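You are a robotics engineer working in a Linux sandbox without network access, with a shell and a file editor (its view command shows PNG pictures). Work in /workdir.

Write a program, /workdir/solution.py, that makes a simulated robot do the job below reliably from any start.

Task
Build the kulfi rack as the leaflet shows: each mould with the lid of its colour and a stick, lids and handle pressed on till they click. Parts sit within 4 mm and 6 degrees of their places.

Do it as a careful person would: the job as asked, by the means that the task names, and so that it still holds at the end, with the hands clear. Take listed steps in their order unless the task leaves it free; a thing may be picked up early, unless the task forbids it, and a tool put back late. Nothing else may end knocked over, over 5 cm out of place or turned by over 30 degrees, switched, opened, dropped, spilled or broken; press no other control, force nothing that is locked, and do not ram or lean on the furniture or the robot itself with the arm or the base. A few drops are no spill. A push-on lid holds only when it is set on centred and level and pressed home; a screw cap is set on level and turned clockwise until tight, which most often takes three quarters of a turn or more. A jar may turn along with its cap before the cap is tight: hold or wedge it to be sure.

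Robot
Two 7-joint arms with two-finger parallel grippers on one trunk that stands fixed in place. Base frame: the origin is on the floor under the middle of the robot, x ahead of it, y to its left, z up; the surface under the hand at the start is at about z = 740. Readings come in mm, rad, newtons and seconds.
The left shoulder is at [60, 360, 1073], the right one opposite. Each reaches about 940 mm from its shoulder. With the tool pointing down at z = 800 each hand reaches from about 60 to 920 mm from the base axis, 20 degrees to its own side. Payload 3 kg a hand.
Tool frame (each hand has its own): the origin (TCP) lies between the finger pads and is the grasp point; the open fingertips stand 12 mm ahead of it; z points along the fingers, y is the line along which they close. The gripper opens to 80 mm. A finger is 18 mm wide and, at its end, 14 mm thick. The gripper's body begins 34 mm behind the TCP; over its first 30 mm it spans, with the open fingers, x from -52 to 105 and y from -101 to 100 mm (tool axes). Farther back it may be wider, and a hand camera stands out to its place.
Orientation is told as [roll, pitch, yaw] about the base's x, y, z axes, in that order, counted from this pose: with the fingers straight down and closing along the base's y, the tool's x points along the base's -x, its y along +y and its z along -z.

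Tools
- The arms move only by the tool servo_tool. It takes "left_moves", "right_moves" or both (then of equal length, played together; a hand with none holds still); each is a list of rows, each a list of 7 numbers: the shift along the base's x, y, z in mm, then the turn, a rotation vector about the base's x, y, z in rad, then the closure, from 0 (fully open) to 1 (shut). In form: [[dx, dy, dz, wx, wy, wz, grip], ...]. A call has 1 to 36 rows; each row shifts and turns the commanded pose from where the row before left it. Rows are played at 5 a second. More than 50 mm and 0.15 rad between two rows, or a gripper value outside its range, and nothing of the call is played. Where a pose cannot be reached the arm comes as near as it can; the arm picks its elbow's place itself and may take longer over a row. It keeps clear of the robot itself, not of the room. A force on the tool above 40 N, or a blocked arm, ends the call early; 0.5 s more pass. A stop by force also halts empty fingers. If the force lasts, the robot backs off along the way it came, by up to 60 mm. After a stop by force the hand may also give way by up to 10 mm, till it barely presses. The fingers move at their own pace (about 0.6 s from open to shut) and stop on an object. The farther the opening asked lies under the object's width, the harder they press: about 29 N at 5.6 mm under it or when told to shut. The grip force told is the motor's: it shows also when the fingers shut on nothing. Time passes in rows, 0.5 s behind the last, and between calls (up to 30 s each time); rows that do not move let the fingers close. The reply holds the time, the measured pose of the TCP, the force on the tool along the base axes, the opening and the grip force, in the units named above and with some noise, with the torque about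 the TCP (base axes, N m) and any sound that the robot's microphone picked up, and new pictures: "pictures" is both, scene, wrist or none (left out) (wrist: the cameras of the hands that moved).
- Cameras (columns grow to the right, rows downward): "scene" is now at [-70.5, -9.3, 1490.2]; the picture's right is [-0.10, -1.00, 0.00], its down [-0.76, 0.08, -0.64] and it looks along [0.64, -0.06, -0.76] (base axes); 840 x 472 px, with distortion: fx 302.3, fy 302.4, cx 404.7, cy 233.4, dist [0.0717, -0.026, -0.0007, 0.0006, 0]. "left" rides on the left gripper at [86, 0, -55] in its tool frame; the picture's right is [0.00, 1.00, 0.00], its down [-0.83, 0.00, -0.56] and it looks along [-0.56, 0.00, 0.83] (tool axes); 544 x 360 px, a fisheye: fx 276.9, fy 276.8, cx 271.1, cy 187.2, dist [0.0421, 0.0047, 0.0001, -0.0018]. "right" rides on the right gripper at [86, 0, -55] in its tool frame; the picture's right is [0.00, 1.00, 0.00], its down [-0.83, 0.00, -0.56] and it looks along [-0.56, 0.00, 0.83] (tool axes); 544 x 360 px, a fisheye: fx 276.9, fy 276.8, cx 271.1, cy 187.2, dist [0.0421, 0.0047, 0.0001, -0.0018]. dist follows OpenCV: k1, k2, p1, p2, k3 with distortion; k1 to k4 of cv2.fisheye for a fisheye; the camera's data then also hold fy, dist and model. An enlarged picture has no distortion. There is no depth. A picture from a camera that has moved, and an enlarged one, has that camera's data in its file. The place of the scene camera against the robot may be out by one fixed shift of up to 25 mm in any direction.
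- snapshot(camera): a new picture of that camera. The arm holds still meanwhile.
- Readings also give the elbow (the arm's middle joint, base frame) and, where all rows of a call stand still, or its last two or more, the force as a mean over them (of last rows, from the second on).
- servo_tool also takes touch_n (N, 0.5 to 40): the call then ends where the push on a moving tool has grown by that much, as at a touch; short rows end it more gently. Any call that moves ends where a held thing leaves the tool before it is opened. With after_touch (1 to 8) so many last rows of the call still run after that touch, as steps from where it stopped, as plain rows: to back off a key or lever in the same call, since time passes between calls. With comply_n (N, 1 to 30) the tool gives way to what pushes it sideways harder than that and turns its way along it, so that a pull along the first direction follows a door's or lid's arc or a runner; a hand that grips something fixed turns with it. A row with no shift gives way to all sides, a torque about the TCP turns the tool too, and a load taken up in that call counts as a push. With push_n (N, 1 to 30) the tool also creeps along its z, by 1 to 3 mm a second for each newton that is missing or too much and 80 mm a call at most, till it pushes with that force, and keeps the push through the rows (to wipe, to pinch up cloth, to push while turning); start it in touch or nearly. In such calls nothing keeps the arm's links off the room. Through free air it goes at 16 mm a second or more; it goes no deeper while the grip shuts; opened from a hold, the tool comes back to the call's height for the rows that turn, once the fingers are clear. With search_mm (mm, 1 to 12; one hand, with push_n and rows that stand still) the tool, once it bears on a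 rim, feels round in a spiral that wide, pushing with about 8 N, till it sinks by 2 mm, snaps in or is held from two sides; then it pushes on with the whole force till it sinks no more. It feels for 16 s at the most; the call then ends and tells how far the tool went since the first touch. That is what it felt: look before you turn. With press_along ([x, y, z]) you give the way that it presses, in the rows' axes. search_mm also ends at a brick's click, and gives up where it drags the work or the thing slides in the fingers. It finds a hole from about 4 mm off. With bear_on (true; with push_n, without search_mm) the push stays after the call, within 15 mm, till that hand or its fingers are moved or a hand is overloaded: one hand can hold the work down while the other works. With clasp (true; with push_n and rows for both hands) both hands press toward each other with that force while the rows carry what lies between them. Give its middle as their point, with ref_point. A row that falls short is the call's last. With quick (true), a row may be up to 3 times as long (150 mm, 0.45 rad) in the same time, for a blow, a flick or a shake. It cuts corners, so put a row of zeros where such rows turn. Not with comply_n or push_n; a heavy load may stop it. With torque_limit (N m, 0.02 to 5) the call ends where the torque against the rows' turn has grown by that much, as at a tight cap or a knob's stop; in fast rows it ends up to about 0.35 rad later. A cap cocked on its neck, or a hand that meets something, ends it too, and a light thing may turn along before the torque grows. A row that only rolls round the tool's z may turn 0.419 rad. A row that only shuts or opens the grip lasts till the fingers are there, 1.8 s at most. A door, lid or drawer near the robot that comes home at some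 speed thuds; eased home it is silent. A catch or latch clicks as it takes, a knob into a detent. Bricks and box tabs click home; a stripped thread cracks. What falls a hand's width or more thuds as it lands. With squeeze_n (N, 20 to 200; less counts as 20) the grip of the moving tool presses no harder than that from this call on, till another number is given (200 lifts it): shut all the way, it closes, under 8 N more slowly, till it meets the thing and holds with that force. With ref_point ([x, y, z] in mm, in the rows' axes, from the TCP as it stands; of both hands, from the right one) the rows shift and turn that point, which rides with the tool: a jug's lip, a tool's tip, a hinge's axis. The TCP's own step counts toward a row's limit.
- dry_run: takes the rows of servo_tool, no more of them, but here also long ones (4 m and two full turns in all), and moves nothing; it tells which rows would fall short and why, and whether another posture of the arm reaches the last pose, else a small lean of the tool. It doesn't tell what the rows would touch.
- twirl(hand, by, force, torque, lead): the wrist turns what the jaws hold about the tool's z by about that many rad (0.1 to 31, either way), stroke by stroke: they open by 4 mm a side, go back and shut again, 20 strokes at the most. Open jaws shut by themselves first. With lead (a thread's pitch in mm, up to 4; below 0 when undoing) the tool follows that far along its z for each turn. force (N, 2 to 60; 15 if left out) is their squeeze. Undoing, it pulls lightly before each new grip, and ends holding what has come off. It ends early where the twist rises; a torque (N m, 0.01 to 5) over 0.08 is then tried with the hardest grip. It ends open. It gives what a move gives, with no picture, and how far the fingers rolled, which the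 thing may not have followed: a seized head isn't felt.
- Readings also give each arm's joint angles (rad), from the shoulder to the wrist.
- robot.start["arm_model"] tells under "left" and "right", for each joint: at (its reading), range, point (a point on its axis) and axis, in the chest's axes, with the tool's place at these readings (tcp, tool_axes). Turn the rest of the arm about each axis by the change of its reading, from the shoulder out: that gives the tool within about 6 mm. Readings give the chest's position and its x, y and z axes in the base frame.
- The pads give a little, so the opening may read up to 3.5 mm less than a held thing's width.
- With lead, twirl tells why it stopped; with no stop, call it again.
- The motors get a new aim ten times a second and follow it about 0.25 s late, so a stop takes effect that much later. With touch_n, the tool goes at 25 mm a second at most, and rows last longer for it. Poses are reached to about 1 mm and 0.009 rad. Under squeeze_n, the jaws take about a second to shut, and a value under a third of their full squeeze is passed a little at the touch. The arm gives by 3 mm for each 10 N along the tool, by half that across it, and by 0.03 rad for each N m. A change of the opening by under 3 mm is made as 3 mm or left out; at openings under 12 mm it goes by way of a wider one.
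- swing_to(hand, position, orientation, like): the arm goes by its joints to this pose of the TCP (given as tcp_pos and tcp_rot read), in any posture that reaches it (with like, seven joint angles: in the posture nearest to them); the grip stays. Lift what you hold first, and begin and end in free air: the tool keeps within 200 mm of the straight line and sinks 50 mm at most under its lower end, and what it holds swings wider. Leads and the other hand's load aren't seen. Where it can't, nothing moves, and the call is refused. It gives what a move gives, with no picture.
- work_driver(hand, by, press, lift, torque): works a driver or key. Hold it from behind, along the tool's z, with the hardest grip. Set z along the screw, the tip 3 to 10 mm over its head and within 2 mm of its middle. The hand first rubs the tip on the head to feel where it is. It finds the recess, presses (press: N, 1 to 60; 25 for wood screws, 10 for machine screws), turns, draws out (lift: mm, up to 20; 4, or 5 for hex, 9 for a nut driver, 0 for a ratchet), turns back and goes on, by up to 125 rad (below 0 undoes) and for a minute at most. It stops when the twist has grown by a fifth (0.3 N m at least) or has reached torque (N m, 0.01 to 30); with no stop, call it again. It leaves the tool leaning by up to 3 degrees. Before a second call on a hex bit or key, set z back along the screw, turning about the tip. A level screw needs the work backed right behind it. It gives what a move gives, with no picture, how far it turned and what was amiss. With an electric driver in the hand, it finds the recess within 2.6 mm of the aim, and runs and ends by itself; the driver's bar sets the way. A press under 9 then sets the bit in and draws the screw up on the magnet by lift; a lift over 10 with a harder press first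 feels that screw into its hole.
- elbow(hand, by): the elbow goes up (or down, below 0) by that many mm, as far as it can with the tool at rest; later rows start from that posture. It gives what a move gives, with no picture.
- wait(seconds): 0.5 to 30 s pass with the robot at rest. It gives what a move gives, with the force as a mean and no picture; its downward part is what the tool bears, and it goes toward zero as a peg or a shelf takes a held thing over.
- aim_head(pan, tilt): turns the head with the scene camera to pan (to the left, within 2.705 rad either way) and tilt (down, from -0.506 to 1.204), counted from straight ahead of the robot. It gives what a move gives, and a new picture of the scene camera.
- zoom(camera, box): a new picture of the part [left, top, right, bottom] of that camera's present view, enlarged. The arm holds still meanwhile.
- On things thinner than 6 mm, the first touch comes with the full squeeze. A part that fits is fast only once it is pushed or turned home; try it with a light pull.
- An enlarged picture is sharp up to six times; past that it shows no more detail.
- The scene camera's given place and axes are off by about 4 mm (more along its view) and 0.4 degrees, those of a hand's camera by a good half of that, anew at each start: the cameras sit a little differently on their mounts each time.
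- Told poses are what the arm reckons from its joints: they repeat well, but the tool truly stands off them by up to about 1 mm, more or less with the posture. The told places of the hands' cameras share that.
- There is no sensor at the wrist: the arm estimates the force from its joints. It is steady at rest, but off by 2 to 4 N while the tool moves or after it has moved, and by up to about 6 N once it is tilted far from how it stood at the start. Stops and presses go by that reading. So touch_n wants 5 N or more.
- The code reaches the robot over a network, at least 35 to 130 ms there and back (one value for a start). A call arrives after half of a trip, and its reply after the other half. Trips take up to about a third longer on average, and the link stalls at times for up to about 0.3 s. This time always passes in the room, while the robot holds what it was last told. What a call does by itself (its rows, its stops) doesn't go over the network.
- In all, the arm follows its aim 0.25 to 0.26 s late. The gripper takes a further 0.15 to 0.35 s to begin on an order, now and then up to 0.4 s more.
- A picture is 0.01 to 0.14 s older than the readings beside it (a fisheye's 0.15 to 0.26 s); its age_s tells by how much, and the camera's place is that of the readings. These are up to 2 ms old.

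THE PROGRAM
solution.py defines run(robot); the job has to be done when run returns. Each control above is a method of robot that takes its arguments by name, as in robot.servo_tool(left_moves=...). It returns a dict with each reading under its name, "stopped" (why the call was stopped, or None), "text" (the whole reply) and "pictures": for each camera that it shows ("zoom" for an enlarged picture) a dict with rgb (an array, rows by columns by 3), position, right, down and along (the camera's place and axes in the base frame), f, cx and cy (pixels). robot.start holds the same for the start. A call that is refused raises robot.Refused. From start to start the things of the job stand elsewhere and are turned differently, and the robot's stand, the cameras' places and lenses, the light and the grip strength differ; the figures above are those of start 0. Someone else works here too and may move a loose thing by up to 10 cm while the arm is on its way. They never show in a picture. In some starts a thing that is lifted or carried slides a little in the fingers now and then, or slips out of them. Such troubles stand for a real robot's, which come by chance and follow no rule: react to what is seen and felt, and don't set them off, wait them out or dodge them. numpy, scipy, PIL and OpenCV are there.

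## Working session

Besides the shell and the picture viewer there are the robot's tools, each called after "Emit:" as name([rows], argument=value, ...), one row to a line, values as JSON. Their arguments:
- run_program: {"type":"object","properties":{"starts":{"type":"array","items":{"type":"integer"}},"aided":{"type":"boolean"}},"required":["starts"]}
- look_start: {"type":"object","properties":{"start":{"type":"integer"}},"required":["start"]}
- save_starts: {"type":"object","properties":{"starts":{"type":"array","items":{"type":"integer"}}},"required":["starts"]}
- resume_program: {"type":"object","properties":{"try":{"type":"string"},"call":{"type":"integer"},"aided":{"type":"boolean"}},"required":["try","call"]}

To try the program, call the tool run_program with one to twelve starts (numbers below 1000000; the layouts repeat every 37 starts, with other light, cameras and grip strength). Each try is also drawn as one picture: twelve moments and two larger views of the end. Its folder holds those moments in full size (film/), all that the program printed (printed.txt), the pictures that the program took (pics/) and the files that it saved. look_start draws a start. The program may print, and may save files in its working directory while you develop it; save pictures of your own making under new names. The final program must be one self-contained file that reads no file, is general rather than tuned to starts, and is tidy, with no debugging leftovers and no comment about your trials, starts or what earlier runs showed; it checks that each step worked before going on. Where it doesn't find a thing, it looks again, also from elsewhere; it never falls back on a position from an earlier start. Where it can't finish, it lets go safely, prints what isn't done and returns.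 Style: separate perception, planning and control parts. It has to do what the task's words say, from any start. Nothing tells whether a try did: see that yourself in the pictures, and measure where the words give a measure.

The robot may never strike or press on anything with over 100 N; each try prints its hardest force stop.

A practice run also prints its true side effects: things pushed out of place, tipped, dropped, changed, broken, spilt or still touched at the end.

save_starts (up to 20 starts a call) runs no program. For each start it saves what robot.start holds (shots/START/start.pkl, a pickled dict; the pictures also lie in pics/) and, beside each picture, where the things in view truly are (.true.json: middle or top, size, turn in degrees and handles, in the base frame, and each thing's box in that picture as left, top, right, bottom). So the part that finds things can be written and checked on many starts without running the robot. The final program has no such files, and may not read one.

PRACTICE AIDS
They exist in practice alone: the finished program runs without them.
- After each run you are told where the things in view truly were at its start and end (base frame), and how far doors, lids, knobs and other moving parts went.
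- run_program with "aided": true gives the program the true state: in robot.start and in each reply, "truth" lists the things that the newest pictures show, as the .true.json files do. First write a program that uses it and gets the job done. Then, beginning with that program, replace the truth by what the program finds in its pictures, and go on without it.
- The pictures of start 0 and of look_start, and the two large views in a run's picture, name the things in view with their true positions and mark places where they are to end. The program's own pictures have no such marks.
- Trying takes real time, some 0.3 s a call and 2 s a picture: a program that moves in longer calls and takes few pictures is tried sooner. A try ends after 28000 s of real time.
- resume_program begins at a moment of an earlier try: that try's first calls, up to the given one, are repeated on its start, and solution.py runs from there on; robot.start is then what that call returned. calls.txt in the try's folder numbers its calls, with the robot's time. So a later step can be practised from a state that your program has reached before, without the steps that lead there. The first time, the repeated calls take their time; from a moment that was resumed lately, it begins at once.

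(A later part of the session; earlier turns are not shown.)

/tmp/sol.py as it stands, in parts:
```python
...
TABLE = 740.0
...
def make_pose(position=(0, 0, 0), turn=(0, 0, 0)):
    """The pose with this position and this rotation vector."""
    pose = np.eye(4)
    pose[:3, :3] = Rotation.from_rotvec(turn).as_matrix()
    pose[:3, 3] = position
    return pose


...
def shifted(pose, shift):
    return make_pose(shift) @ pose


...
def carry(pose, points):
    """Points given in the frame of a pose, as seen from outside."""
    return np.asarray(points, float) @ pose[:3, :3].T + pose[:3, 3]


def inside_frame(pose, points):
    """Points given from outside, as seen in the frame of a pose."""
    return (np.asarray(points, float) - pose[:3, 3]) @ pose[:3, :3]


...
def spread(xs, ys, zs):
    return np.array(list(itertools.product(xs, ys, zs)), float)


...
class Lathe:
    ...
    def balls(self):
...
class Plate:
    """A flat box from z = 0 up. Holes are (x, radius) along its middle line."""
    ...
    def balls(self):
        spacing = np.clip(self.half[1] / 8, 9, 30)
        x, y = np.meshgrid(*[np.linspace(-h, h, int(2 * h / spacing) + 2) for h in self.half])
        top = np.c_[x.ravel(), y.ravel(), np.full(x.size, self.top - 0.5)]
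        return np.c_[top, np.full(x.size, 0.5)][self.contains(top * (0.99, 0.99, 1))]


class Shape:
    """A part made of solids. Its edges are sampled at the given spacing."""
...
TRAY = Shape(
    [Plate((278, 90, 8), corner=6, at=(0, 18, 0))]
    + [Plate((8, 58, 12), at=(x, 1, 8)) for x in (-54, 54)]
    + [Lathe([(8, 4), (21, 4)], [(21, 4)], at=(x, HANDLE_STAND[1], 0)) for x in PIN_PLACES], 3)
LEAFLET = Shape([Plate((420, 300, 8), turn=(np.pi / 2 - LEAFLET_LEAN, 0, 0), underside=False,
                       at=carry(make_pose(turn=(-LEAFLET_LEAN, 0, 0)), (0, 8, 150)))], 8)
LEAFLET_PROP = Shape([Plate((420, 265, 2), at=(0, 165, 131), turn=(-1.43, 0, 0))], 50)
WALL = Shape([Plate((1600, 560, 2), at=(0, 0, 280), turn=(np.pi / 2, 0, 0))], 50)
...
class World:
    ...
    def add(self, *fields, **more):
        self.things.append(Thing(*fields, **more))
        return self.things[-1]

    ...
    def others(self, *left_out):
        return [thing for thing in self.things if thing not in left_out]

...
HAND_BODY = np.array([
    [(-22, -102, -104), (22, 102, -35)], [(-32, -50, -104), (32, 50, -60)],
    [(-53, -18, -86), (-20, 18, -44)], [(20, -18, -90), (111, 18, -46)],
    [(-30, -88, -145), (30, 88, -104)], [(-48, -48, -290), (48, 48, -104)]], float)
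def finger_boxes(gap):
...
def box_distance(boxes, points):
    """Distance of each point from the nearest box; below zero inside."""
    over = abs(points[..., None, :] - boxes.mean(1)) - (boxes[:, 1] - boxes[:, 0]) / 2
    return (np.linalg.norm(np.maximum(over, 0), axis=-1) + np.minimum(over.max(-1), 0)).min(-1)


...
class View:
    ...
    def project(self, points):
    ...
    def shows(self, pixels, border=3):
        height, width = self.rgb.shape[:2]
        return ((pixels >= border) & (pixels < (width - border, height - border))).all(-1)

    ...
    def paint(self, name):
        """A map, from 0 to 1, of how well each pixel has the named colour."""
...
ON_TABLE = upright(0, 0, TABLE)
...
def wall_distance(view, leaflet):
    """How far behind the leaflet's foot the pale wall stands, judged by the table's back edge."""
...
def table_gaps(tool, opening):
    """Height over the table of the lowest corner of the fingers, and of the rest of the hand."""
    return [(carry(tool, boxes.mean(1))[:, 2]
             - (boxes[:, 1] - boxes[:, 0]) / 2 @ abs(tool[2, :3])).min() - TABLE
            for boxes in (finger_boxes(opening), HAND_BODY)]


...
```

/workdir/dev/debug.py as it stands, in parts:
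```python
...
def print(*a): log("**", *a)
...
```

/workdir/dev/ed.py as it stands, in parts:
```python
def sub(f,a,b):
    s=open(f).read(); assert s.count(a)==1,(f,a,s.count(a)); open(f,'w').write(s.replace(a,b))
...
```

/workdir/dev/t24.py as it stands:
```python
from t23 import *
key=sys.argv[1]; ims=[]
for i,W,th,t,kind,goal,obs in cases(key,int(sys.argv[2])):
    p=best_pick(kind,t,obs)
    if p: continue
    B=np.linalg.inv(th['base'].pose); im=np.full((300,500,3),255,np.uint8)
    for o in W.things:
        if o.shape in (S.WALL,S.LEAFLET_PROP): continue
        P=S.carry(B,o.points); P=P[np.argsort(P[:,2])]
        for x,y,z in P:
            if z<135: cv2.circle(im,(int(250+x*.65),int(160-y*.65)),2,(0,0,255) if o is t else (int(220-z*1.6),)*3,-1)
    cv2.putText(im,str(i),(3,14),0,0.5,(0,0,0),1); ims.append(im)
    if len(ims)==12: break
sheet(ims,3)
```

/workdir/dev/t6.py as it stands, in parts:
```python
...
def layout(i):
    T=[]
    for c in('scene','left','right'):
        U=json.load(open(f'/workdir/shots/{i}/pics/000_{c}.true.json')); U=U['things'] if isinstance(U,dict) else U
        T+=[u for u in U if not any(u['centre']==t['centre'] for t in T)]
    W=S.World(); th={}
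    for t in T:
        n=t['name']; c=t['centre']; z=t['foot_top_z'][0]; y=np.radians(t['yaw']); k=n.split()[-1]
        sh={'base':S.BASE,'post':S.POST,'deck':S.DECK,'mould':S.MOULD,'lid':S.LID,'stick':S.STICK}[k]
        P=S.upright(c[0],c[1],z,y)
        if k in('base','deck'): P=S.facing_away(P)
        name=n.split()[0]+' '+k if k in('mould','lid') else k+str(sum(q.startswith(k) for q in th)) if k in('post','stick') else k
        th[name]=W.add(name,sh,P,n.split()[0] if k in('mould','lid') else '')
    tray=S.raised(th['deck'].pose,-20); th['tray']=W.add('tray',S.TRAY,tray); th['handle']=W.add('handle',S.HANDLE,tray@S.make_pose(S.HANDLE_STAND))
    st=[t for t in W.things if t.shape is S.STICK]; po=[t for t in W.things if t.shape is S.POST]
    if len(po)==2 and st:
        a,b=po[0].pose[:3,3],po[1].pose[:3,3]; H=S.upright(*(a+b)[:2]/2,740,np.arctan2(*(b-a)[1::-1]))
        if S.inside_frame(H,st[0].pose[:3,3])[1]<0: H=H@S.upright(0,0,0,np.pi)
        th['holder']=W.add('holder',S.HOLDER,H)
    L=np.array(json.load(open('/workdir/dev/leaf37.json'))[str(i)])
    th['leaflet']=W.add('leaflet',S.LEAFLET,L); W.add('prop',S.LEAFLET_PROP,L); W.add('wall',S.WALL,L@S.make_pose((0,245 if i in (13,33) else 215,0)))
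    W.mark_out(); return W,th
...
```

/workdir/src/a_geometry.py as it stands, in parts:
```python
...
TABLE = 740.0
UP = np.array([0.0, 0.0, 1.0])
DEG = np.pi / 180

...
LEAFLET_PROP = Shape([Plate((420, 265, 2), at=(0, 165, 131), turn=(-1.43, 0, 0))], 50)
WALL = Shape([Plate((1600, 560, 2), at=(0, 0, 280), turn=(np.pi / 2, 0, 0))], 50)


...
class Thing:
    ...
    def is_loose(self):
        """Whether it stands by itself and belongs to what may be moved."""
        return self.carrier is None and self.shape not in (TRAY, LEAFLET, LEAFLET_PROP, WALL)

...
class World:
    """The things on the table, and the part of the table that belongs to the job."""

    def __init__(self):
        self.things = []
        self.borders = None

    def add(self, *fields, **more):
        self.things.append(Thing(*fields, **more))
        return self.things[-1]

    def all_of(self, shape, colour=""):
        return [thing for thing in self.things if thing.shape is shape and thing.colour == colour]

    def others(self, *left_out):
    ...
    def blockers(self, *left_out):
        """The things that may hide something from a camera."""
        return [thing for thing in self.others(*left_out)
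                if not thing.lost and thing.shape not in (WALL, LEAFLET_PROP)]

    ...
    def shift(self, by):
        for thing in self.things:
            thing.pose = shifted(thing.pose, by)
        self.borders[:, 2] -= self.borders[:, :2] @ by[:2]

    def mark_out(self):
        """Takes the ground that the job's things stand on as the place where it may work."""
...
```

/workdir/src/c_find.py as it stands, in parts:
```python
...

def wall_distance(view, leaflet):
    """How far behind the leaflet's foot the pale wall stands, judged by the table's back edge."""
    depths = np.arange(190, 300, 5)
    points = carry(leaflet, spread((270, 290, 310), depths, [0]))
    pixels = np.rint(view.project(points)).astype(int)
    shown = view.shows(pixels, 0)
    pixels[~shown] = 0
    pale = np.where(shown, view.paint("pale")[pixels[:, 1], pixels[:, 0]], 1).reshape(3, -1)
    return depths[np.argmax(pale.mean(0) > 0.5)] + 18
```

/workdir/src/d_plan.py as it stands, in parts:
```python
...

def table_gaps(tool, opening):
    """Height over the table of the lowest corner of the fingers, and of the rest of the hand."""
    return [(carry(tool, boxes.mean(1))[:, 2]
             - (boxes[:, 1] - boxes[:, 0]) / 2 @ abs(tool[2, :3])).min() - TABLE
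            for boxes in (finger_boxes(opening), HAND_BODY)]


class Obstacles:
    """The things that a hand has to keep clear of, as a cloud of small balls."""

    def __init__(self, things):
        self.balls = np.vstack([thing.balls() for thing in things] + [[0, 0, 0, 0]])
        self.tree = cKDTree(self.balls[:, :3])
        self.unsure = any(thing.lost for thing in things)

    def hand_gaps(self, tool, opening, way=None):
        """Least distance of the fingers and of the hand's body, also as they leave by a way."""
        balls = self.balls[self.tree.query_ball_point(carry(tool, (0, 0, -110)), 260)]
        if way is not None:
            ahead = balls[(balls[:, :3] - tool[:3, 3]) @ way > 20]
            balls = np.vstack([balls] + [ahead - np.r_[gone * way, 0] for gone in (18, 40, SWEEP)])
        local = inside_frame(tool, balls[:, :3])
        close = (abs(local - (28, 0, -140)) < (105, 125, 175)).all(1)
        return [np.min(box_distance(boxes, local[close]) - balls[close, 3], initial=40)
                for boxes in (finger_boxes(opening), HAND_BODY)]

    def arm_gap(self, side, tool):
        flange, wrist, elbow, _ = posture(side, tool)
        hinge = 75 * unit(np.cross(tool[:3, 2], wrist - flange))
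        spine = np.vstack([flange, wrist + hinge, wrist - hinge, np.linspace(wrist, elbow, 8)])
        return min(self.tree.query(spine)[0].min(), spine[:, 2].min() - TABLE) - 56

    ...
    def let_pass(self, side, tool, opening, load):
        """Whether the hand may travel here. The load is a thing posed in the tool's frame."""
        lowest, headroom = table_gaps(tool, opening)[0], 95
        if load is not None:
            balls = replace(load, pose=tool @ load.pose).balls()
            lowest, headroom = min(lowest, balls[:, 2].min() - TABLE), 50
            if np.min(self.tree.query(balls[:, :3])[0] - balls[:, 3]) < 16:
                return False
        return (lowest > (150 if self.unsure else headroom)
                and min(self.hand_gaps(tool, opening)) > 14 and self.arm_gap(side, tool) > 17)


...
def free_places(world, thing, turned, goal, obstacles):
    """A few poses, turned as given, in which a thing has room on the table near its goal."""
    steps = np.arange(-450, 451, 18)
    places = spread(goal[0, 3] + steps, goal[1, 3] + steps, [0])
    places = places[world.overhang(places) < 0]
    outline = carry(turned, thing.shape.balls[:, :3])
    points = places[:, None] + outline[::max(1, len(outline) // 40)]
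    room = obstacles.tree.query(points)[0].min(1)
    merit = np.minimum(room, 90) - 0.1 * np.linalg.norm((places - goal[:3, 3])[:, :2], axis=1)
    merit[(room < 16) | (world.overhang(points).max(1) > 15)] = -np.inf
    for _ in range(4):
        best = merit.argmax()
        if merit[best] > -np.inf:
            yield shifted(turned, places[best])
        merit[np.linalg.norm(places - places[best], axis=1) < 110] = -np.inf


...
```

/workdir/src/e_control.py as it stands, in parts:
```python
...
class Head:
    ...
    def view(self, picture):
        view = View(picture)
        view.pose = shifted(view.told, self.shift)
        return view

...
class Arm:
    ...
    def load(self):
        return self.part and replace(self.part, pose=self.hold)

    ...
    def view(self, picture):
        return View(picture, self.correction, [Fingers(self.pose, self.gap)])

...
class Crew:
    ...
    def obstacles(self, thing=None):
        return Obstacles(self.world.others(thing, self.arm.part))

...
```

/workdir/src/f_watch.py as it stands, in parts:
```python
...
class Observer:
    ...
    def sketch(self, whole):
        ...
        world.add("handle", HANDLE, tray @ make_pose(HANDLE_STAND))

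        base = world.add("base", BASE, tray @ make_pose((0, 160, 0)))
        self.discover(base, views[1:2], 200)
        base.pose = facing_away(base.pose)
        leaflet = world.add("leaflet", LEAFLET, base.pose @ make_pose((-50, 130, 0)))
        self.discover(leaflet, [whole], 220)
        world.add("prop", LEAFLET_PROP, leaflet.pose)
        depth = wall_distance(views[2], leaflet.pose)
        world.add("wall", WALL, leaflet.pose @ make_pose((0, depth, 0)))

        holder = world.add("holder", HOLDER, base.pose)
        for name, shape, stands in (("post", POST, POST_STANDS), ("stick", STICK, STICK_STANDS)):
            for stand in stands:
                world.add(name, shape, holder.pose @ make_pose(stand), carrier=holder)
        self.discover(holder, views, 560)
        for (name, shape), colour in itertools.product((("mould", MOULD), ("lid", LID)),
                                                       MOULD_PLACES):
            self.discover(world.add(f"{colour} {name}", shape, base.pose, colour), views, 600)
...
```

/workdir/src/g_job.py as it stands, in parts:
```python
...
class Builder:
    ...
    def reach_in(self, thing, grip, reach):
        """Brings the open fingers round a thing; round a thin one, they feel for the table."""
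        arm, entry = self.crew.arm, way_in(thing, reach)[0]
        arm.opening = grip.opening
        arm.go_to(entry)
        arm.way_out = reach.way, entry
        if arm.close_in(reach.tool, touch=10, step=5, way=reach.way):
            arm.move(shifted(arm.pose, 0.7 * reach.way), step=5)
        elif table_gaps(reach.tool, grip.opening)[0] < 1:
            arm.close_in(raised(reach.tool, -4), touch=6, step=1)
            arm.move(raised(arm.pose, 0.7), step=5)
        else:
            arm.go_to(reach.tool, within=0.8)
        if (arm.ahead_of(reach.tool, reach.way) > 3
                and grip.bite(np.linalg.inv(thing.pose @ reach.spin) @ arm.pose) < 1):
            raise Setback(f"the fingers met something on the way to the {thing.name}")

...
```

View /tmp/m.png

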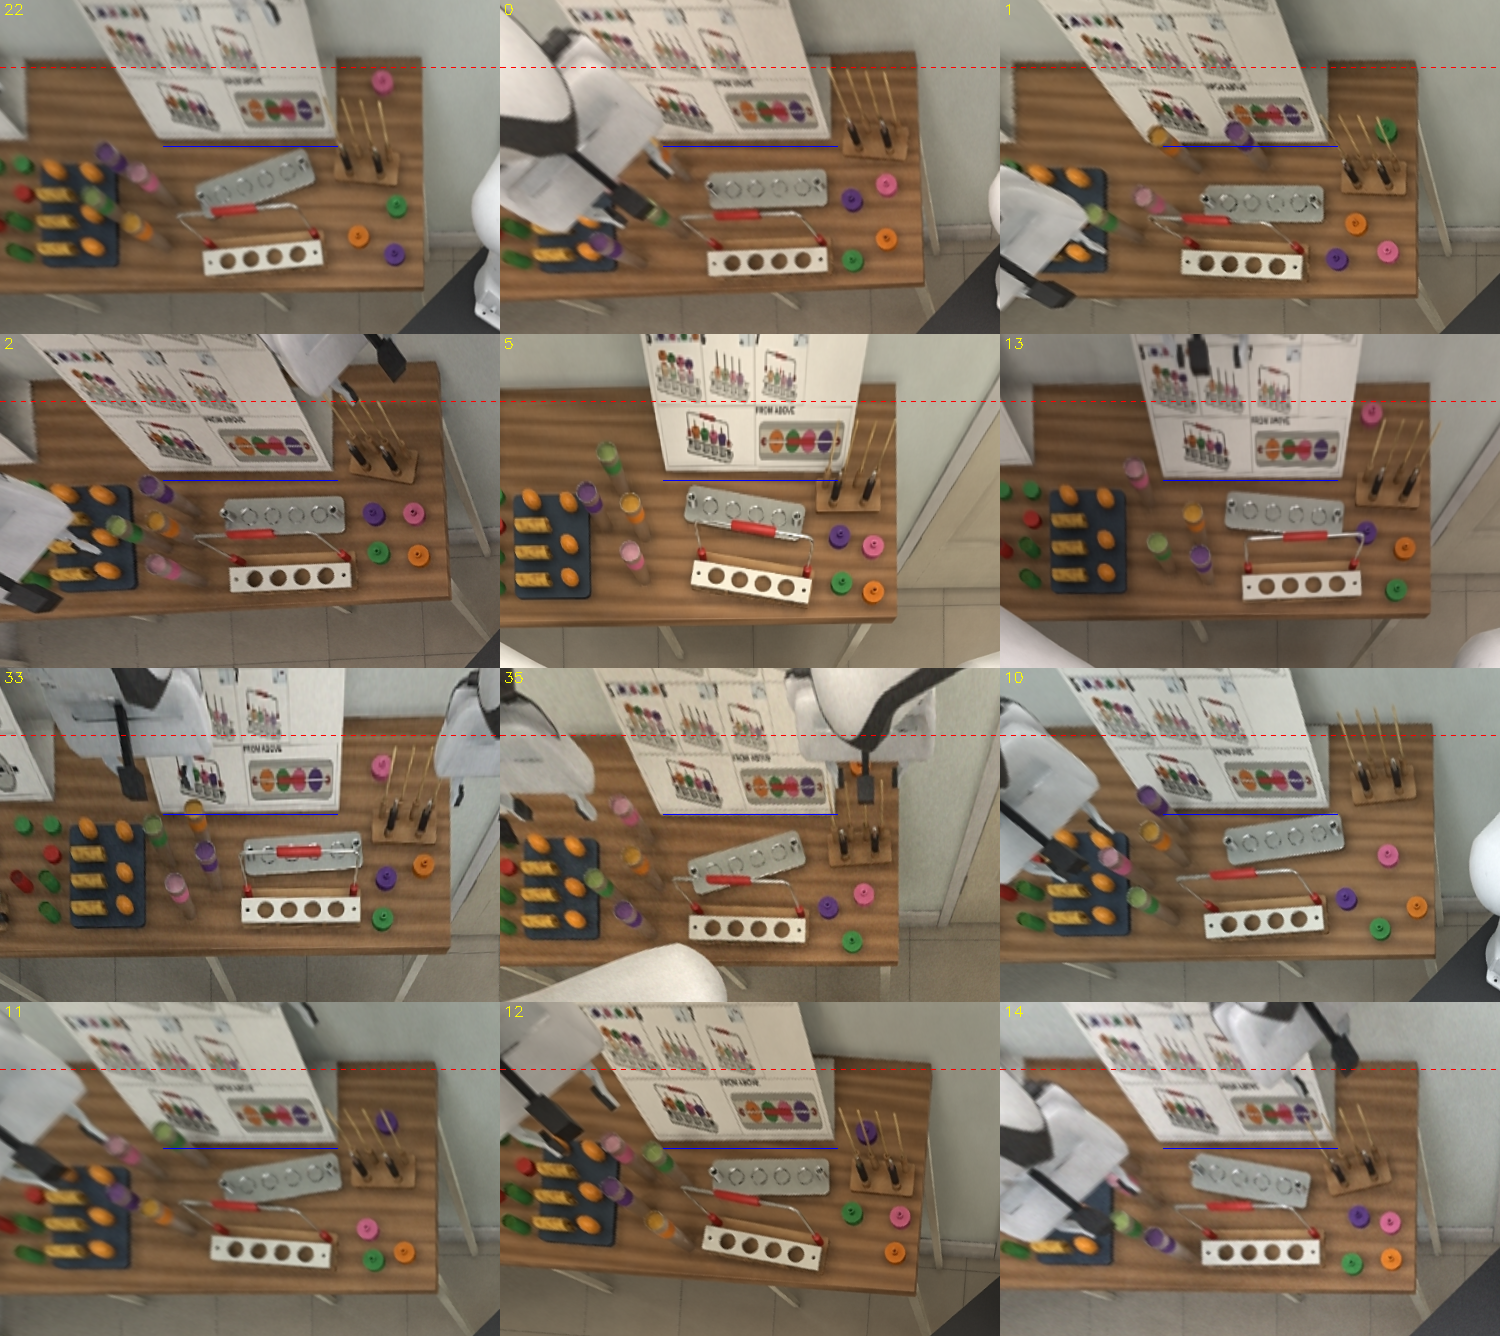

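```bash
cd /workdir; grep -n "\*\*\|STEP\|dry_run" runs/024_start35/log.txt | cut -c1-330 | head -30; grep -h "LANDED\|DROPPED\|SKIP" runs/025_*/log.txt | cut -c10-130
```

```text
120:  150 STEP left post l-21:11 [542.4 109.1 782.2]
140:  190 STEP right post l-28:8 [548.1  37.3 782.3]
162:  240 STEP deck r-21/:96 ASIDE [345.6 337.1 760. ] [362.6 336.7 764.5]
182:  276    #121 dry_run right hand would fall short: row 10, 11, 12, 13, 14, 15, 16, 17, 18, 19, 20 (row 10: the arm would meet the other arm; short by 0.0 mm and 0.157 rad; another posture of the arm reaches the last pose)
183:  276    #122 dry_run right hand would fall short: row 10, 11, 12, 13, 14, 15, 16, 17, 18, 19, 20 (row 10: the arm would meet the other arm; short by 0.0 mm and 0.157 rad; another posture of the arm reaches the last pose)
184:  276 STEP deck r-14:92 ASIDE [345.6 337.1 760. ] [345.6 337.1 764.5]
203:  305    #142 dry_run right hand would fall short: row 10, 11, 12, 13, 14, 15, 16, 17, 18, 19, 20 (row 10: the arm would meet the other arm; short by 0.0 mm and 0.192 rad; another posture of the arm reaches the last pose)
204:  305    #143 dry_run right hand would fall short: row 10, 11, 12, 13, 14, 15, 16, 17, 18, 19, 20 (row 10: the arm would meet the other arm; short by 0.0 mm and 0.192 rad; another posture of the arm reaches the last pose)
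205:  305 STEP deck r-14:92 ASIDE [345.6 337.1 760. ] [345.6 337.1 764.5]
224:  333    #163 dry_run right hand would fall short: row 10, 11, 12, 13, 14, 15, 16, 17, 18, 19, 20 (row 10: the arm would meet the other arm; short by 0.0 mm and 0.192 rad; another posture of the arm reaches the last pose)
225:  333 STEP deck r-14:92 ASIDE [345.6 337.1 760. ] [345.6 337.1 764.5]
244:  361    #183 dry_run right hand would fall short: row 10, 11, 12, 13, 14, 15, 16, 17, 18, 19, 20 (row 10: the arm would meet the other arm; short by 0.0 mm and 0.192 rad; another posture of the arm reaches the last pose)
245:  361 STEP deck r-14:92 ASIDE [345.6 337.1 760. ] [345.6 337.1 764.5]
264:  389    #203 dry_run right hand would fall short: row 10, 11, 12, 13, 14, 15, 16, 17, 18, 19, 20 (row 10: the arm would meet the other arm; short by 0.0 mm and 0.192 rad; another posture of the arm reaches the last pose)
265:  389 STEP deck r-14:92 ASIDE [345.6 337.1 760. ] [345.6 337.1 764.5]
284:  417    #223 dry_run right hand would fall short: row 10, 11, 12, 13, 14, 15, 16, 17, 18, 19, 20 (row 10: the arm would meet the other arm; short by 0.0 mm and 0.192 rad; another posture of the arm reaches the last pose)
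285:  417 STEP deck r-14:92 ASIDE [345.6 337.1 760. ] [345.6 337.1 764.5]
304:  446    #243 dry_run right hand would fall short: row 10, 11, 12, 13, 14, 15, 16, 17, 18, 19, 20 (row 10: the arm would meet the other arm; short by 0.0 mm and 0.192 rad; another posture of the arm reaches the last pose)
305:  446 STEP deck r-14:92 ASIDE [345.6 337.1 760. ] [345.6 337.1 764.5]
324:  474    #263 dry_run right hand would fall short: row 10, 11, 12, 13, 14, 15, 16, 17, 18, 19, 20 (row 10: the arm would meet the other arm; short by 0.0 mm and 0.192 rad; another posture of the arm reaches the last pose)
325:  474 STEP deck r-14:92 ASIDE [345.6 337.1 760. ] [345.6 337.1 764.5]
344:  502    #283 dry_run right hand would fall short: row 10, 11, 12, 13, 14, 15, 16, 17, 18, 19, 20 (row 10: the arm would meet the other arm; short by 0.0 mm and 0.192 rad; another posture of the arm reaches the last pose)
345:  502 STEP deck r-14:92 ASIDE [345.6 337.1 760. ] [345.6 337.1 764.5]
364:  530 ** Giving up: the next step can't be done
367:  540 ** Not done: deck, orange mould, green mould, pink mould, purple mould, orange lid, green lid, pink lid, purple lid, orange stick, green stick, pink stick, purple stick, handle
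DROPPED orange mould [867.3 142.7 875.7] gap 0.0
LANDED orange mould True [-232.6  -15.    41.1] lean 0 dir 167 TRUE [-233.   -15.8   40.9] 0
DROPPED green mould [759.5 196.7 830.5] gap 0.0
LANDED green mould True [-178.2 -125.5   41.9] lean 0 dir 166 TRUE [-178.  -125.8   41.3] 0
DROPPED pink mould [883.5 240.4 830.1] gap 0.0
LANDED pink mould True [-267.7  -41.2   16.3] lean 85 dir 51 TRUE [-267.7  -42.3   16.8] 85
DROPPED purple mould [628.  -56.9 921. ] gap 0.0
LANDED purple mould True [ 48.3 -91.2  22.9] lean 78 dir 100 TRUE [ 47.9 -91.4  22.2] 78
SKIP ['pink mould', 'purple mould']
SKIP ['pink lid', 'purple lid']
LANDED stick True [231.9  64.6  56.8] lean 0 dir 39 TRUE [226.5  61.9  71.2] 0
DROPPED stick [ 490.5 -242.   858.3] gap 0.0
LANDED stick True [298.3  65.3  70.4] lean 2 dir 91 TRUE [298.8  65.6  72.6] 2
SKIP ['pink stick', 'purple stick']
DROPPED handle [595.6  86.3 852.2] gap 0.0
LANDED handle True [  19.6 -134.7   64.4] lean 0 dir 170
LANDED holder True [252.1 199.8  23.9] lean 0 dir 3
DROPPED post [546.6  76.1 859.2] gap 0.0
LANDED post True [148.6  98.2   8. ] lean 90 dir 5 TRUE [149.2  99.1   8.5] 90
DROPPED deck [282.3  38.5 827.2] gap 0.0
LANDED deck True [  84.7 -195.9   23.5] lean 0 dir 82 TRUE [  84.4 -194.9   21.6] 0
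DROPPED green mould [375.7 207.1 890. ] gap 0.0
LANDED green mould True [-122.3 -219.9   16.6] lean 85 dir 85 TRUE [-123.3 -219.1   17.8] 85
DROPPED orange lid [ 336.6 -243.6  797.8] gap 0.0
LANDED orange lid True [ 353.8 -105.8    9. ] lean 0 dir 92 TRUE [ 353.8 -105.8    8.3] 0
DROPPED purple lid [483.1 -13.4 874.2] gap 0.0
LANDED purple lid True [260.6  32.4   8.9] lean 180 dir 159
SKIP ['purple lid']
DROPPED stick [ 671.6 -237.4  925.6] gap 0.0
LANDED stick True [304.4 225.7  68.5] lean 1 dir 91
DROPPED stick [522.8  64.9 931. ] gap 0.0
LANDED stick True [-7.6 61.7  2.4] lean 90 dir 4
DROPPED stick [490.8 121.8 942.1] gap 0.0
LANDED stick True [  65.2 -122.     2.4] lean 90 dir 6
DROPPED stick [565.3  17.9 932.7] gap 0.0
LANDED stick True [66.4 86.1  2. ] lean 90 dir 6
SKIP ['green stick', 'pink stick', 'purple stick']
DROPPED handle [348.4  37.4 912.3] gap 0.0
LANDED handle True [  94.7 -100.6   10.7] lean 87 dir 119
LANDED stick True [   4.3 -105.4    2.2] lean 90 dir 30
SKIP ['handle']
DROPPED pink mould [705.9 198.1 831.7] gap 0.0
LANDED pink mould True [-215.4  -97.5   16.4] lean 85 dir 104 TRUE [-214.7  -97.4   17.8] 85
SKIP ['pink mould']
DROPPED purple lid [ 512.  -199.3  869. ] gap 0.0
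LANDED purple lid True [188.1   5.9  10.3] lean 0 dir 147 TRUE [188.    5.9   9.6] 0
LANDED purple lid True [229.7 -33.5  10.6] lean 0 dir 143 TRUE [229.7 -33.4   9.7] 0
SKIP ['pink lid']
DROPPED stick [ 599.  -313.4  950.6] gap 0.0
LANDED stick True [102.9 131.5   7. ] lean 93 dir 43 TRUE [102.4 131.2   6.2] 94
DROPPED stick [ 538.3 -172.   942.7] gap 0.0
LANDED stick True [ 222.4 -186.8   -0.3] lean 90 dir 8 TRUE [ 88.4 -64.1   2.5] 90
SKIP ['pink stick', 'purple stick']
DROPPED handle [500.9 -69.8 911.1] gap 0.0
LANDED handle True [ 30.4 -26.5  58. ] lean 1 dir 33
DROPPED post [ 448.6 -339.8  830. ] gap 0.0
LANDED post True [285.8 -80.4  42.9] lean 0 dir 125 TRUE [285.6 -81.   43.1] 0
DROPPED purple mould [744.2 -41.2 904. ] gap 0.0
LANDED purple mould True [-229.8   26.7   17.5] lean 85 dir 48 TRUE [-230.    27.1   17.2] 85
SKIP ['pink lid']
DROPPED stick [682.2 -47.2 942.4] gap 0.0
LANDED stick True [-145.9   27.1    1.8] lean 90 dir 60 TRUE [-146.3   26.4    1.4] 90
DROPPED stick [ 473.8 -364.2  880. ] gap 0.0
LANDED stick True [319.  -53.   70.6] lean 0 dir 60 TRUE [318.3 -53.1  71.8] 0
SKIP ['pink stick']
DROPPED post [518.9 -83.8 829.3] gap 0.0
LANDED post True [175.3  33.2   7.9] lean 90 dir 6 TRUE [175.5  32.3   9.3] 90
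SKIP ['right post']
SKIP ['deck']
SKIP ['orange mould', 'green mould', 'pink mould', 'purple mould']
SKIP ['orange lid', 'green lid', 'pink lid', 'purple lid']
SKIP ['orange stick', 'green stick', 'pink stick', 'purple stick']
SKIP ['handle']
DROPPED post [ 521.3 -267.3  874. ] gap 0.0
LANDED post False [217.   38.4  42.2] lean 0 dir 160 TRUE [215.9  50.8  44.4] 26
LANDED post True [228.9  63.    4.5] lean 90 dir 86 TRUE [215.9  50.8  44.4] 26
SKIP ['right post']
SKIP ['deck']
SKIP ['orange mould', 'green mould', 'pink mould', 'purple mould']
SKIP ['orange lid', 'green lid', 'pink lid', 'purple lid']
SKIP ['orange stick', 'green stick', 'pink stick', 'purple stick']
SKIP ['handle']
DROPPED post [ 571.4 -323.2  831. ] gap 0.0
LANDED post True [206.2  82.   41.6] lean 0 dir 110 TRUE [205.8  82.6  41.8] 0
DROPPED deck [ 635.5 -142.7  853.2] gap 0.0
LANDED deck True [-13.6 -61.1  10.2] lean 13 dir 90 TRUE [-14.3 -59.8   8.1] 167
DROPPED orange mould [622.2 125.1 831.3] gap 0.0
LANDED orange mould True [-167.9  137.8   17.3] lean 85 dir 168 TRUE [  21.8 -698.3 -719.5] 85
SKIP ['orange mould']
DROPPED purple lid [ 581.2 -201.9  886.4] gap 0.0
LANDED purple lid True [199.6 -41.1   8.9] lean 1 dir 84 TRUE [199.6 -39.7   9.4] 0
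SKIP ['orange lid']
DROPPED stick [ 606.7 -199.2  932.1] gap 0.0
LANDED stick True [36.4 66.   1.9] lean 90 dir 168 TRUE [35.7 67.1  1.6] 90
SKIP ['orange stick']
DROPPED orange mould [589.2 274.1 830.3] gap 0.0
LANDED orange mould True [-237.2   48.    41.9] lean 0 dir 84 TRUE [-237.4   47.7   41.8] 0
DROPPED purple lid [565.9 -51.1 886.9] gap 0.0
LANDED purple lid True [128.2 -71.   17.2] lean 0 dir 166 TRUE [128.8 -70.6   8.8] 180
SKIP ['purple lid']
SKIP ['purple stick']
LANDED handle True [ -9.4 -91.3  64.2] lean 0 dir 170
```

```bash
cd /workdir; cat dev/ed.py; grep -h "slipped out" runs/0{1,2}[0-4]_*/log.txt runs/01[5-9]_*/log.txt | grep "\*\*" | cut -c10-60 | sort | uniq -c | sort -rn | head -30; cat dev/t23.py
```

```text
def sub(f,a,b):
    s=open(f).read(); assert s.count(a)==1,(f,a,s.count(a)); open(f,'w').write(s.replace(a,b))
A,B,C,D,E,F,G=['/workdir/src/'+n+'.py' for n in('a_geometry','b_fit','c_find','d_plan','e_control','f_watch','g_job')]
      4 green mould: the green mould slipped out of the fin
      3 orange stick: the stick slipped out of the fingers
      1 right post: the post slipped out of the fingers
      1 pink mould: the pink mould slipped out of the finge
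      1 handle: the handle slipped out of the fingers
      1 green stick: the stick slipped out of the fingers
      1 green lid: the green lid slipped out of the fingers
# coverage of picks for dropped parts
from t6 import *
import pickle
def cases(key,n,seed=0):
    rng=np.random.default_rng(seed); out=0
    while out<n:
        i=int(rng.integers(37))
        try: W,th=layout(i)
        except KeyError: continue
        st=[s for s in steps(th)]
        if any(s[0] not in th for s in st): continue
        ks=[k for k,s in enumerate(st) if key in s[0]]; k=int(rng.choice(ks)); name,kind,goal=st[k]
        for m,kd,g in st[:k]: th[m].pose=g
        t=th[name]
        if key=='stick':   # the others are used first
            for m,kd,g in st[k+1:15]: th[m].pose=st[k][2]; k+=1
            goal=st[14][2]
        stance={'post':S.POST_LYING,'deck':S.DECK_FLAT,'mould':S.MOULD_LYING,'lid':[S.LID_FLAT,S.LID_OVERTURNED][out%2],'stick':S.STICK_LYING,'handle':S.HANDLE_LYING}[key]
        obs=S.Obstacles(W.others(t)); u=rng.uniform(); c=t.middle*(1-u)+goal[:3,3]*u
        for _ in range(300):
            p=c[:2]+rng.normal(0,50,2); pose=S.upright(*p,0,rng.uniform(0,2*np.pi))@stance.rest
            there=S.replace(t,pose=pose); b=there.balls(); col=np.vstack([b[:,:3]+(0,0,z) for z in range(0,60,4)])
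            if (obs.tree.query(b[:,:3])[0]-b[:,3]).min()>2 and not any(o.contains(col).any() for o in W.others(t)) and W.overhang(there.middle)<25: break
        else: continue
        t.pose=pose; out+=1
        yield i,W,th,t,kind,goal,obs
def best_pick(kind,t,obs):
    cand=sorted([(S.spun_tools(sd,kind,t.pose,g.pose)[0].min(),k,sd,g) for sd in S.SIDES for k,g in enumerate(kind.grips)],key=lambda c:c[:2])
    best=None
    for c,k,sd,g in cand:
        if c==np.inf or (best and (best.cost<c or best.cost<25)): break
        p=next(S.plan_picks(sd,kind,g,t.pose,obs),None)
        if p and (not best or p.cost<best.cost): best=p
    return best
if __name__=='__main__':
  for key in sys.argv[2:]:
    t0=time.time(); C=[]; bad=[]
    for i,W,th,t,kind,goal,obs in cases(key,int(sys.argv[1])):
        p=best_pick(kind,t,obs); C.append(p.cost if p else np.inf)
        if not p: 
            L=np.linalg.inv(th['base'].pose)@t.pose; m=S.carry(L,t.shape.middle); bad.append('%d(%.0f,%.0f,%.0f)'%(i,m[0],m[1],np.degrees(np.arctan2(L[1,2],L[0,2]))%180))
    C=np.array(C); print(key,'none %.2f  >60 %.2f  median %.0f'%(np.mean(C==np.inf),np.mean(C>60),np.median(C)),'%.0fs'%(time.time()-t0),' '.join(bad[:14]),flush=True)grep: runs/01[0-4]_*/log.txt: No such file or directory
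```

```bash
cd /workdir; for d in runs/01[5-9]_* runs/02[0-4]_*; do n=$(grep -c "STEP" $d/log.txt); s=$(grep "\*\*.*slipped" $d/log.txt | cut -c10-24 | tr '\n' ';'); e=$(grep -c "rack is built" $d/log.txt); echo "${d#runs/} $n $e $s"; done | paste - - | column -t -s$'\t'; python3 -c "import mujoco" ; pip list 2>/dev/null | wc -l
```

```text
0bash: column: command not found
grep: runs/019_start8/log.txt: No such file or directory
grep: runs/019_start8/log.txt: No such file or directory
grep: runs/019_start8/log.txt: No such file or directory
grep: runs/020_start35/log.txt: No such file or directory
grep: runs/020_start35/log.txt: No such file or directory
grep: runs/020_start35/log.txt: No such file or directory
```

```bash
cd /workdir; for d in runs/01[5-9]_* runs/02[0-4]_*; do [ -f $d/log.txt ] || continue; n=$(grep -c "STEP" $d/log.txt); s=$(grep "\*\*.*slipped" $d/log.txt | cut -c10-20 | tr '\n' ';'); e=$(grep -c "rack is built" $d/log.txt); echo -n "${d#runs/} $n $e $s | "; done; echo; python3 -c "import mujoco" 2>&1 | tail -1
```

```text
015_start5 1 0  | 016_start5 4 0  | 017_start0 16 0  | 017_start2 14 0  | 017_start3 15 0  | 017_start4 4 0  | 018_start10 16 0  | 018_start13 0 0  | 018_start15 16 0  | 018_start16 16 0  | 018_start17 2 0  | 018_start18 14 0  | 018_start19 15 0  | 018_start20 0 0  | 018_start6 12 0  | 018_start7 12 0  | 018_start8 16 0  | 018_start9 16 0  | 021_start2 17 1  | 021_start5 17 1  | 022_start2 0 0  | 022_start5 0 0  | 023_start0 16 1  | 023_start1 12 0  | 023_start11 18 1  | 023_start3 16 1  | 023_start33 16 1  | 023_start35 9 0  | 023_start36 17 1  | 023_start4 16 1  | 023_start6 21 1 green mould;green stick; | 023_start7 16 1  | 023_start8 16 1  | 023_start9 16 1  | 024_start1 19 1  | 024_start10 17 1 orange stic; | 024_start12 16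 1  | 024_start13 10 0 green mould;green mould;green mould; | 024_start14 16 1  | 024_start15 16 1  | 024_start16 16 1  | 024_start17 19 1 pink mould:;orange stic; | 024_start2 17 0 right post:;handle: the; | 024_start35 12 0  | 024_start5 16 0 green lid: ;orange stic; | 024_start6 16 1  | 
```

```bash
cd /workdir; sed -n 118,124p runs/024_start35/calls.txt | cut -c1-300; sed -n 163,184p runs/024_start35/log.txt | cut -c1-150; cd dev; python3 - <<'E'
from t6 import *
LF=json.load(open('/workdir/dev/leaf37.json'))
for i in range(37):
    L=np.array(LF[str(i)]); n=L[:2,1]; print(i,'%.0f deg %.0f'%(np.degrees(np.arctan2(n[1],n[0])), n@L[:2,3]+195),end=' | ')
E
```

```text
118 274.3 s servo_tool
119 276.5 s servo_tool
120 276.7 s zoom
121 277.4 s dry_run
122 278.4 s dry_run
123 278.6 s dry_run
124 280.7 s servo_tool
  249    #102 r 36  [338.7 335.5 874.5] [  0.  -20.7  -1.8] F [-0.8  0.4  1.7] gap 50.0
  251    #103 r 3  [339.4 337.3 873.7] [  0.1 -20.7  -1.9] F [-1.3  0.2  1.6] gap 50.0
  251  fit105 sight deck q0.91 d [0.7 0.5 0.1] lean 0.0 dyaw -0.1 ERR [0.3 0.1 0.6] tilt 0
  253    #105 r 5  [339.1 338.  826.6] [  0.1 -20.7  -1.9] F [-1.7 -0.9  3.3] gap 29.9
  257    #106 r 14 {'touch_n': 10} [363.4 336.3 766.3] [  0.1 -20.7  -1.9] F [-0.5  0.2  1.9] gap 29.9
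  258    #107 r 2  [363.4 336.4 766.7] [  0.1 -20.7  -1.9] F [-0.4  0.2  1.8] gap 29.9
  259    #108 r 3  [363.4 336.4 766.7] [  0.1 -20.7  -1.9] F [-0.5  0.4  1.8] gap 14.3
  262    #109 r 9  [340.3 337.5 826.8] [ -0.2 -21.   -1.7] F [-0.7 -0.1 -1. ] gap 14.3
  263    #111 r 4  [345.9 336.7 816.4] [  0.3 -20.8  -1.4] F [-0.5  0.1  0.8] gap 14.3
  263  fit106 measure_hold deck q0.83 d [-0.4  0.2  0.5] lean 0.3 dyaw 0.1 ERR [ 0.3 -0.1 -0.3] tilt 0
  263  fit107 measure_hold deck q0.83 d [-0.4  0.2  0.5] lean 0.3 dyaw 0.1 ERR [ 0.3 -0.1 -0.3] tilt 0
  266    #113 r 2  [346.3 336.1 806.7] [  0.3 -20.8  -1.4] F [-0.3 -0.2  1. ] gap 14.3
  268    #114 r 7 {'touch_n': 9} [346.4 336.4 772. ] [  0.3 -20.8  -1.4] F [-1.1  0.8  1. ] gap 14.3
  270    #115 r 6 {'touch_n': 7} [346.6 337.1 766.5] [  0.2 -20.7  -1.4] F [-0.1  0.9  2.2] gap 14.3 stopped in row 6 (right hand): TOUCH
  271    #116 r 2  [346.6 337.  766.5] [  0.2 -20.7  -1.4] F [-0.3  0.9  1.9] gap 14.3
  273    #117 r 3  [346.6 337.1 766.6] [  0.2 -20.7  -1.4] F [-0.2  0.8  1.9] gap 30.3
  274    #118 r 4  [346.3 336.4 789.2] [  0.2 -20.7  -1.4] F [-0.2  0.5 -0.3] gap 30.3
  276    #119 r 8  [346.5 336.3 874. ] [  0.2 -20.7  -1.4] F [-1.2  1.2 -0.1] gap 30.3
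  276  fit108 sees_in_place deck q0.91 d [ 0.6 -0.2 -0.2] lean 0.1 dyaw 0.2 ERR [ 0.2 -0.1  0.3] tilt 0
  276    #121 dry_run right hand would fall short: row 10, 11, 12, 13, 14, 15, 16, 17, 18, 19, 20 (row 10: the arm would meet the other arm; short by 
  276    #122 dry_run right hand would fall short: row 10, 11, 12, 13, 14, 15, 16, 17, 18, 19, 20 (row 10: the arm would meet the other arm; short by 
  276 STEP deck r-14:92 ASIDE [345.6 337.1 760. ] [345.6 337.1 764.5]
0 -47 deg 823 | 1 -45 deg 797 | 2 -48 deg 716 | 3 -46 deg 828 | 4 -45 deg 877 | 5 -0 deg 885 | 6 -45 deg 793 | 7 -46 deg 847 | 8 -44 deg 848 | 9 -45 deg 792 | 10 -45 deg 835 | 11 -45 deg 796 | 12 -40 deg 855 | 13 -1 deg 814 | 14 -44 deg 795 | 15 -44 deg 795 | 16 0 deg 898 | 17 -48 deg 742 | 18 -44 deg 817 | 19 -46 deg 791 | 20 -3 deg 782 | 21 -45 deg 846 | 22 -45 deg 841 | 23 0 deg 846 | 24 -42 deg 848 | 25 -45 deg 846 | 26 -1 deg 886 | 27 -47 deg 768 | 28 0 deg 902 | 29 -45 deg 796 | 30 -47 deg 817 | 31 -48 deg 727 | 32 -43 deg 898 | 33 -0 deg 968 | 34 3 deg 945 | 35 0 deg 840 | 36 -44 deg 809 | 
```

```bash
cd /workdir/dev; python3 - <<'E'
from ed import *
sub(A,'''WALL = Shape([Plate((1600, 560, 2), at=(0, 0, 280), turn=(np.pi / 2, 0, 0))], 50)
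''','')
sub(A,"self.shape not in (TRAY, LEAFLET, LEAFLET_PROP, WALL)","self.shape not in (TRAY, LEAFLET, LEAFLET_PROP)")
sub(A,"if not thing.lost and thing.shape not in (WALL, LEAFLET_PROP)]","if not thing.lost and thing.shape is not LEAFLET_PROP]")
sub(A,'''    """The things on the table, and the part of the table that belongs to the job."""

    def __init__(self):
        self.things = []
        self.borders = None
''','''    """The things on the table, the part of it that belongs to the job, and the wall behind it.

    The wall's pose has its z pointing into the room.
    """

    def __init__(self):
        self.things = []
        self.borders = None
        self.wall = make_pose((0, 0, -1000))
''')
sub(A,'''        self.borders[:, 2] -= self.borders[:, :2] @ by[:2]
''','''        self.borders[:, 2] -= self.borders[:, :2] @ by[:2]
        self.wall = shifted(self.wall, by)
''')
sub(A,'''UP = np.array([0.0, 0.0, 1.0])
''','''UP = np.array([0.0, 0.0, 1.0])
''')
sub(C,'''def wall_distance(view, leaflet):
    """How far behind the leaflet's foot the pale wall stands, judged by the table's back edge."""
    depths = np.arange(190, 300, 5)
    points = carry(leaflet, spread((270, 290, 310), depths, [0]))
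    pixels = np.rint(view.project(points)).astype(int)
    shown = view.shows(pixels, 0)
    pixels[~shown] = 0
    pale = np.where(shown, view.paint("pale")[pixels[:, 1], pixels[:, 0]], 1).reshape(3, -1)
    return depths[np.argmax(pale.mean(0) > 0.5)] + 18
''','''def find_wall(view, leaflet):
    """The pale wall behind the leaflet, which stands where the table ends."""
    depths = np.arange(160, 300, 2)
    points = carry(leaflet, spread(np.arange(260, 331, 10), depths, [0]))
    pixels = np.rint(view.project(points)).astype(int)
    shown = view.shows(pixels, 0)
    pixels[~shown] = 0
    pale = np.where(shown, view.paint("pale")[pixels[:, 1], pixels[:, 0]], 1)
    depth = depths[np.argmax(pale.reshape(-1, len(depths)).mean(0) > 0.5)]
    return leaflet @ make_pose((0, depth - 4, 0), (np.pi / 2, 0, 0))
''')
sub(F,'''        depth = wall_distance(views[2], leaflet.pose)
        world.add("wall", WALL, leaflet.pose @ make_pose((0, depth, 0)))
''','''        world.wall = find_wall(views[2], leaflet.pose)
''')
sub(D,'''def table_gaps(tool, opening):
    """Height over the table of the lowest corner of the fingers, and of the rest of the hand."""
    return [(carry(tool, boxes.mean(1))[:, 2]
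             - (boxes[:, 1] - boxes[:, 0]) / 2 @ abs(tool[2, :3])).min() - TABLE
            for boxes in (finger_boxes(opening), HAND_BODY)]


class Obstacles:
    """The things that a hand has to keep clear of, as a cloud of small balls."""

    def __init__(self, things):
        self.balls = np.vstack([thing.balls() for thing in things] + [[0, 0, 0, 0]])
        self.tree = cKDTree(self.balls[:, :3])
        self.unsure = any(thing.lost for thing in things)
''','''def plane_gaps(tool, opening, plane=ON_TABLE):
    """How far the nearest corner of the fingers, and of the rest of the hand, is from a plane."""
    tool = np.linalg.inv(plane) @ tool
    return [(carry(tool, boxes.mean(1))[:, 2]
             - (boxes[:, 1] - boxes[:, 0]) / 2 @ abs(tool[2, :3])).min()
            for boxes in (finger_boxes(opening), HAND_BODY)]


class Obstacles:
    """What a hand has to keep clear of: the wall, and the things as a cloud of small balls."""

    def __init__(self, world, *left_out):
        things, self.wall = world.others(*left_out), world.wall
        self.balls = np.vstack([thing.balls() for thing in things] + [[0, 0, 0, 0]])
        self.tree = cKDTree(self.balls[:, :3])
        self.unsure = any(thing.lost for thing in things)
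''')
sub(D,'''        return [np.min(box_distance(boxes, local[close]) - balls[close, 3], initial=40)
                for boxes in (finger_boxes(opening), HAND_BODY)]
''','''        to_wall = np.minimum(plane_gaps(tool, opening, self.wall), 40)
        return [np.min(box_distance(boxes, local[close]) - balls[close, 3], initial=most)
                for boxes, most in zip((finger_boxes(opening), HAND_BODY), to_wall)]

    def gaps(self, points):
        """How far each point is from the nearest thing or from the wall."""
        return np.minimum(self.tree.query(points)[0], inside_frame(self.wall, points)[..., 2])
''')
sub(D,"return min(self.tree.query(spine)[0].min(), spine[:, 2].min() - TABLE) - 56","return min(self.gaps(spine).min(), spine[:, 2].min() - TABLE) - 56")
sub(D,"if np.min(self.tree.query(balls[:, :3])[0] - balls[:, 3]) < 16:","if np.min(self.gaps(balls[:, :3]) - balls[:, 3]) < 16:")
sub(D,"room = obstacles.tree.query(points)[0].min(1)","room = obstacles.gaps(points).min(1)")
sub(E,"return Obstacles(self.world.others(thing, self.arm.part))","return Obstacles(self.world, thing, self.arm.part)")
E
sed -i 's/table_gaps/plane_gaps/g' ../src/*.py
sed -i "s/; W.add('wall',S.WALL,L@S.make_pose((0,245 if i in (13,33) else 215,0)))/; W.wall=L@S.make_pose((0,222 if i in (13,33) else 190,0),(np.pi\/2,0,0))/; s/S.Obstacles(W.others(t))/S.Obstacles(W,t)/" t6.py t23.py t24.py
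grep -n "WALL\|wall" ../src/*.py t6.py | cut -c1-150; time python3 t6.py 22 1 13 33 35 11 12 14
```

```text
../src/a_geometry.py:108:    def __init__(self, wall, rims=(), bore=None, at=(0, 0, 0), turn=(0, 0, 0), outline=True):
../src/a_geometry.py:109:        self.wall, self.rims, self.outline = np.array(wall, float), rims, outline
../src/a_geometry.py:116:        for (z0, r0), (z1, r1) in zip(self.wall, self.wall[1:]):
../src/a_geometry.py:128:        within = (z > self.wall[0, 0] + 0.1) & (z < self.wall[-1, 0] - 0.1)
../src/a_geometry.py:129:        within &= radius < np.interp(z, *self.wall.T) - 0.1
../src/a_geometry.py:135:        low, high = self.wall[0, 0], self.wall[-1, 0]
../src/a_geometry.py:138:        for z, r in zip(levels, np.interp(levels, *self.wall.T)):
../src/a_geometry.py:296:    """The things on the table, the part of it that belongs to the job, and the wall behind it.
../src/a_geometry.py:298:    The wall's pose has its z pointing into the room.
../src/a_geometry.py:304:        self.wall = make_pose((0, 0, -1000))
../src/a_geometry.py:349:        self.wall = shifted(self.wall, by)
../src/c_find.py:250:def find_wall(view, leaflet):
../src/c_find.py:251:    """The pale wall behind the leaflet, which stands where the table ends."""
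../src/d_plan.py:104:    """What a hand has to keep clear of: the wall, and the things as a cloud of small balls."""
../src/d_plan.py:107:        things, self.wall = world.others(*left_out), world.wall
../src/d_plan.py:120:        to_wall = np.minimum(plane_gaps(tool, opening, self.wall), 40)
../src/d_plan.py:122:                for boxes, most in zip((finger_boxes(opening), HAND_BODY), to_wall)]
../src/d_plan.py:125:        """How far each point is from the nearest thing or from the wall."""
../src/d_plan.py:126:        return np.minimum(self.tree.query(points)[0], inside_frame(self.wall, points)[..., 2])
../src/f_watch.py:61:        world.wall = find_wall(views[2], leaflet.pose)
t6.py:25:    th['leaflet']=W.add('leaflet',S.LEAFLET,L); W.add('prop',S.LEAFLET_PROP,L); W.wall=L@S.make_pose((0,222 if i in (13,33) else 190,0),(np.p
22 r-28:10 r-28:12 r-24:19 l+0:2 l+14:4 r-21:4 l-21:9 r+7:1 r+14:4 r-7:8 r+28:7 r+0:0 r+0:0 r+0:0 r+0:0 r-14:3 9s
1 [None 4 Rr-21:37] r-21:6 [None 1 Rl-24:52] l+28:7 l+14:3 l+0:3 r+0:2 l+0:2 r-7:3 r+0:1 r+0:1 r-14:2 r+0:1 r+0:0 r+0:0 l+7:2 40s
13 r-21:12 r-21:9 r-14/:22 l+0:1 l+14:3 l+0:2 l+7:3 r+7:2 r+21:5 [None 24 RNone] r-14:2 r+0:1 r+0:0 r+0:0 r+0:0 r+0:3 84s
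33 l-21:22 r-21:5 l-18/:18 l+7:2 l+7:3 l+7:3 l+0:2 r-7:3 r+0:1 r-14:36 r+0:1 r-7:2 r+0:1 r+0:0 r+0:0 l-7:2 10s
35 l-21:10 l-28:9 [None 1 Rr-24:100] l+0:1 l+0:2 l+0:2 l-7:2 [None 24 RNone] l+7:1 l+0:0 l+7:1 l+0:0 l+0:0 l+0:0 l+0:0 l+0:12 62s
11 l-21:17 r-21:8 r-14/:37 l-7:2 l+28:14 l-49:54 l+28:6 l+14:3 l-7:2 r-7:1 r-7:2 l+14:4 r-21:2 r-7:1 r+0:0 l+7:2 9s
12 r-28:11 r-21:9 r-14/:26 l-14:3 l+21:4 l+28:9 l+14:5 r-14:5 r+0:2 r+7:1 r+7:4 r-7:1 r+0:0 r+0:0 r+0:0 l+7:3 11s
14 l-21:9 r-28:12 r-18/:23 l+28:13 l+0:3 l-14:3 l+0:3 l+14:5 r+0:1 r+7:1 r-7:1 r-14:1 r+0:0 r+0:0 r+0:0 l+7:3 11s
real	3m55.564s
user	3m53.292s
sys	0m0.272s
```

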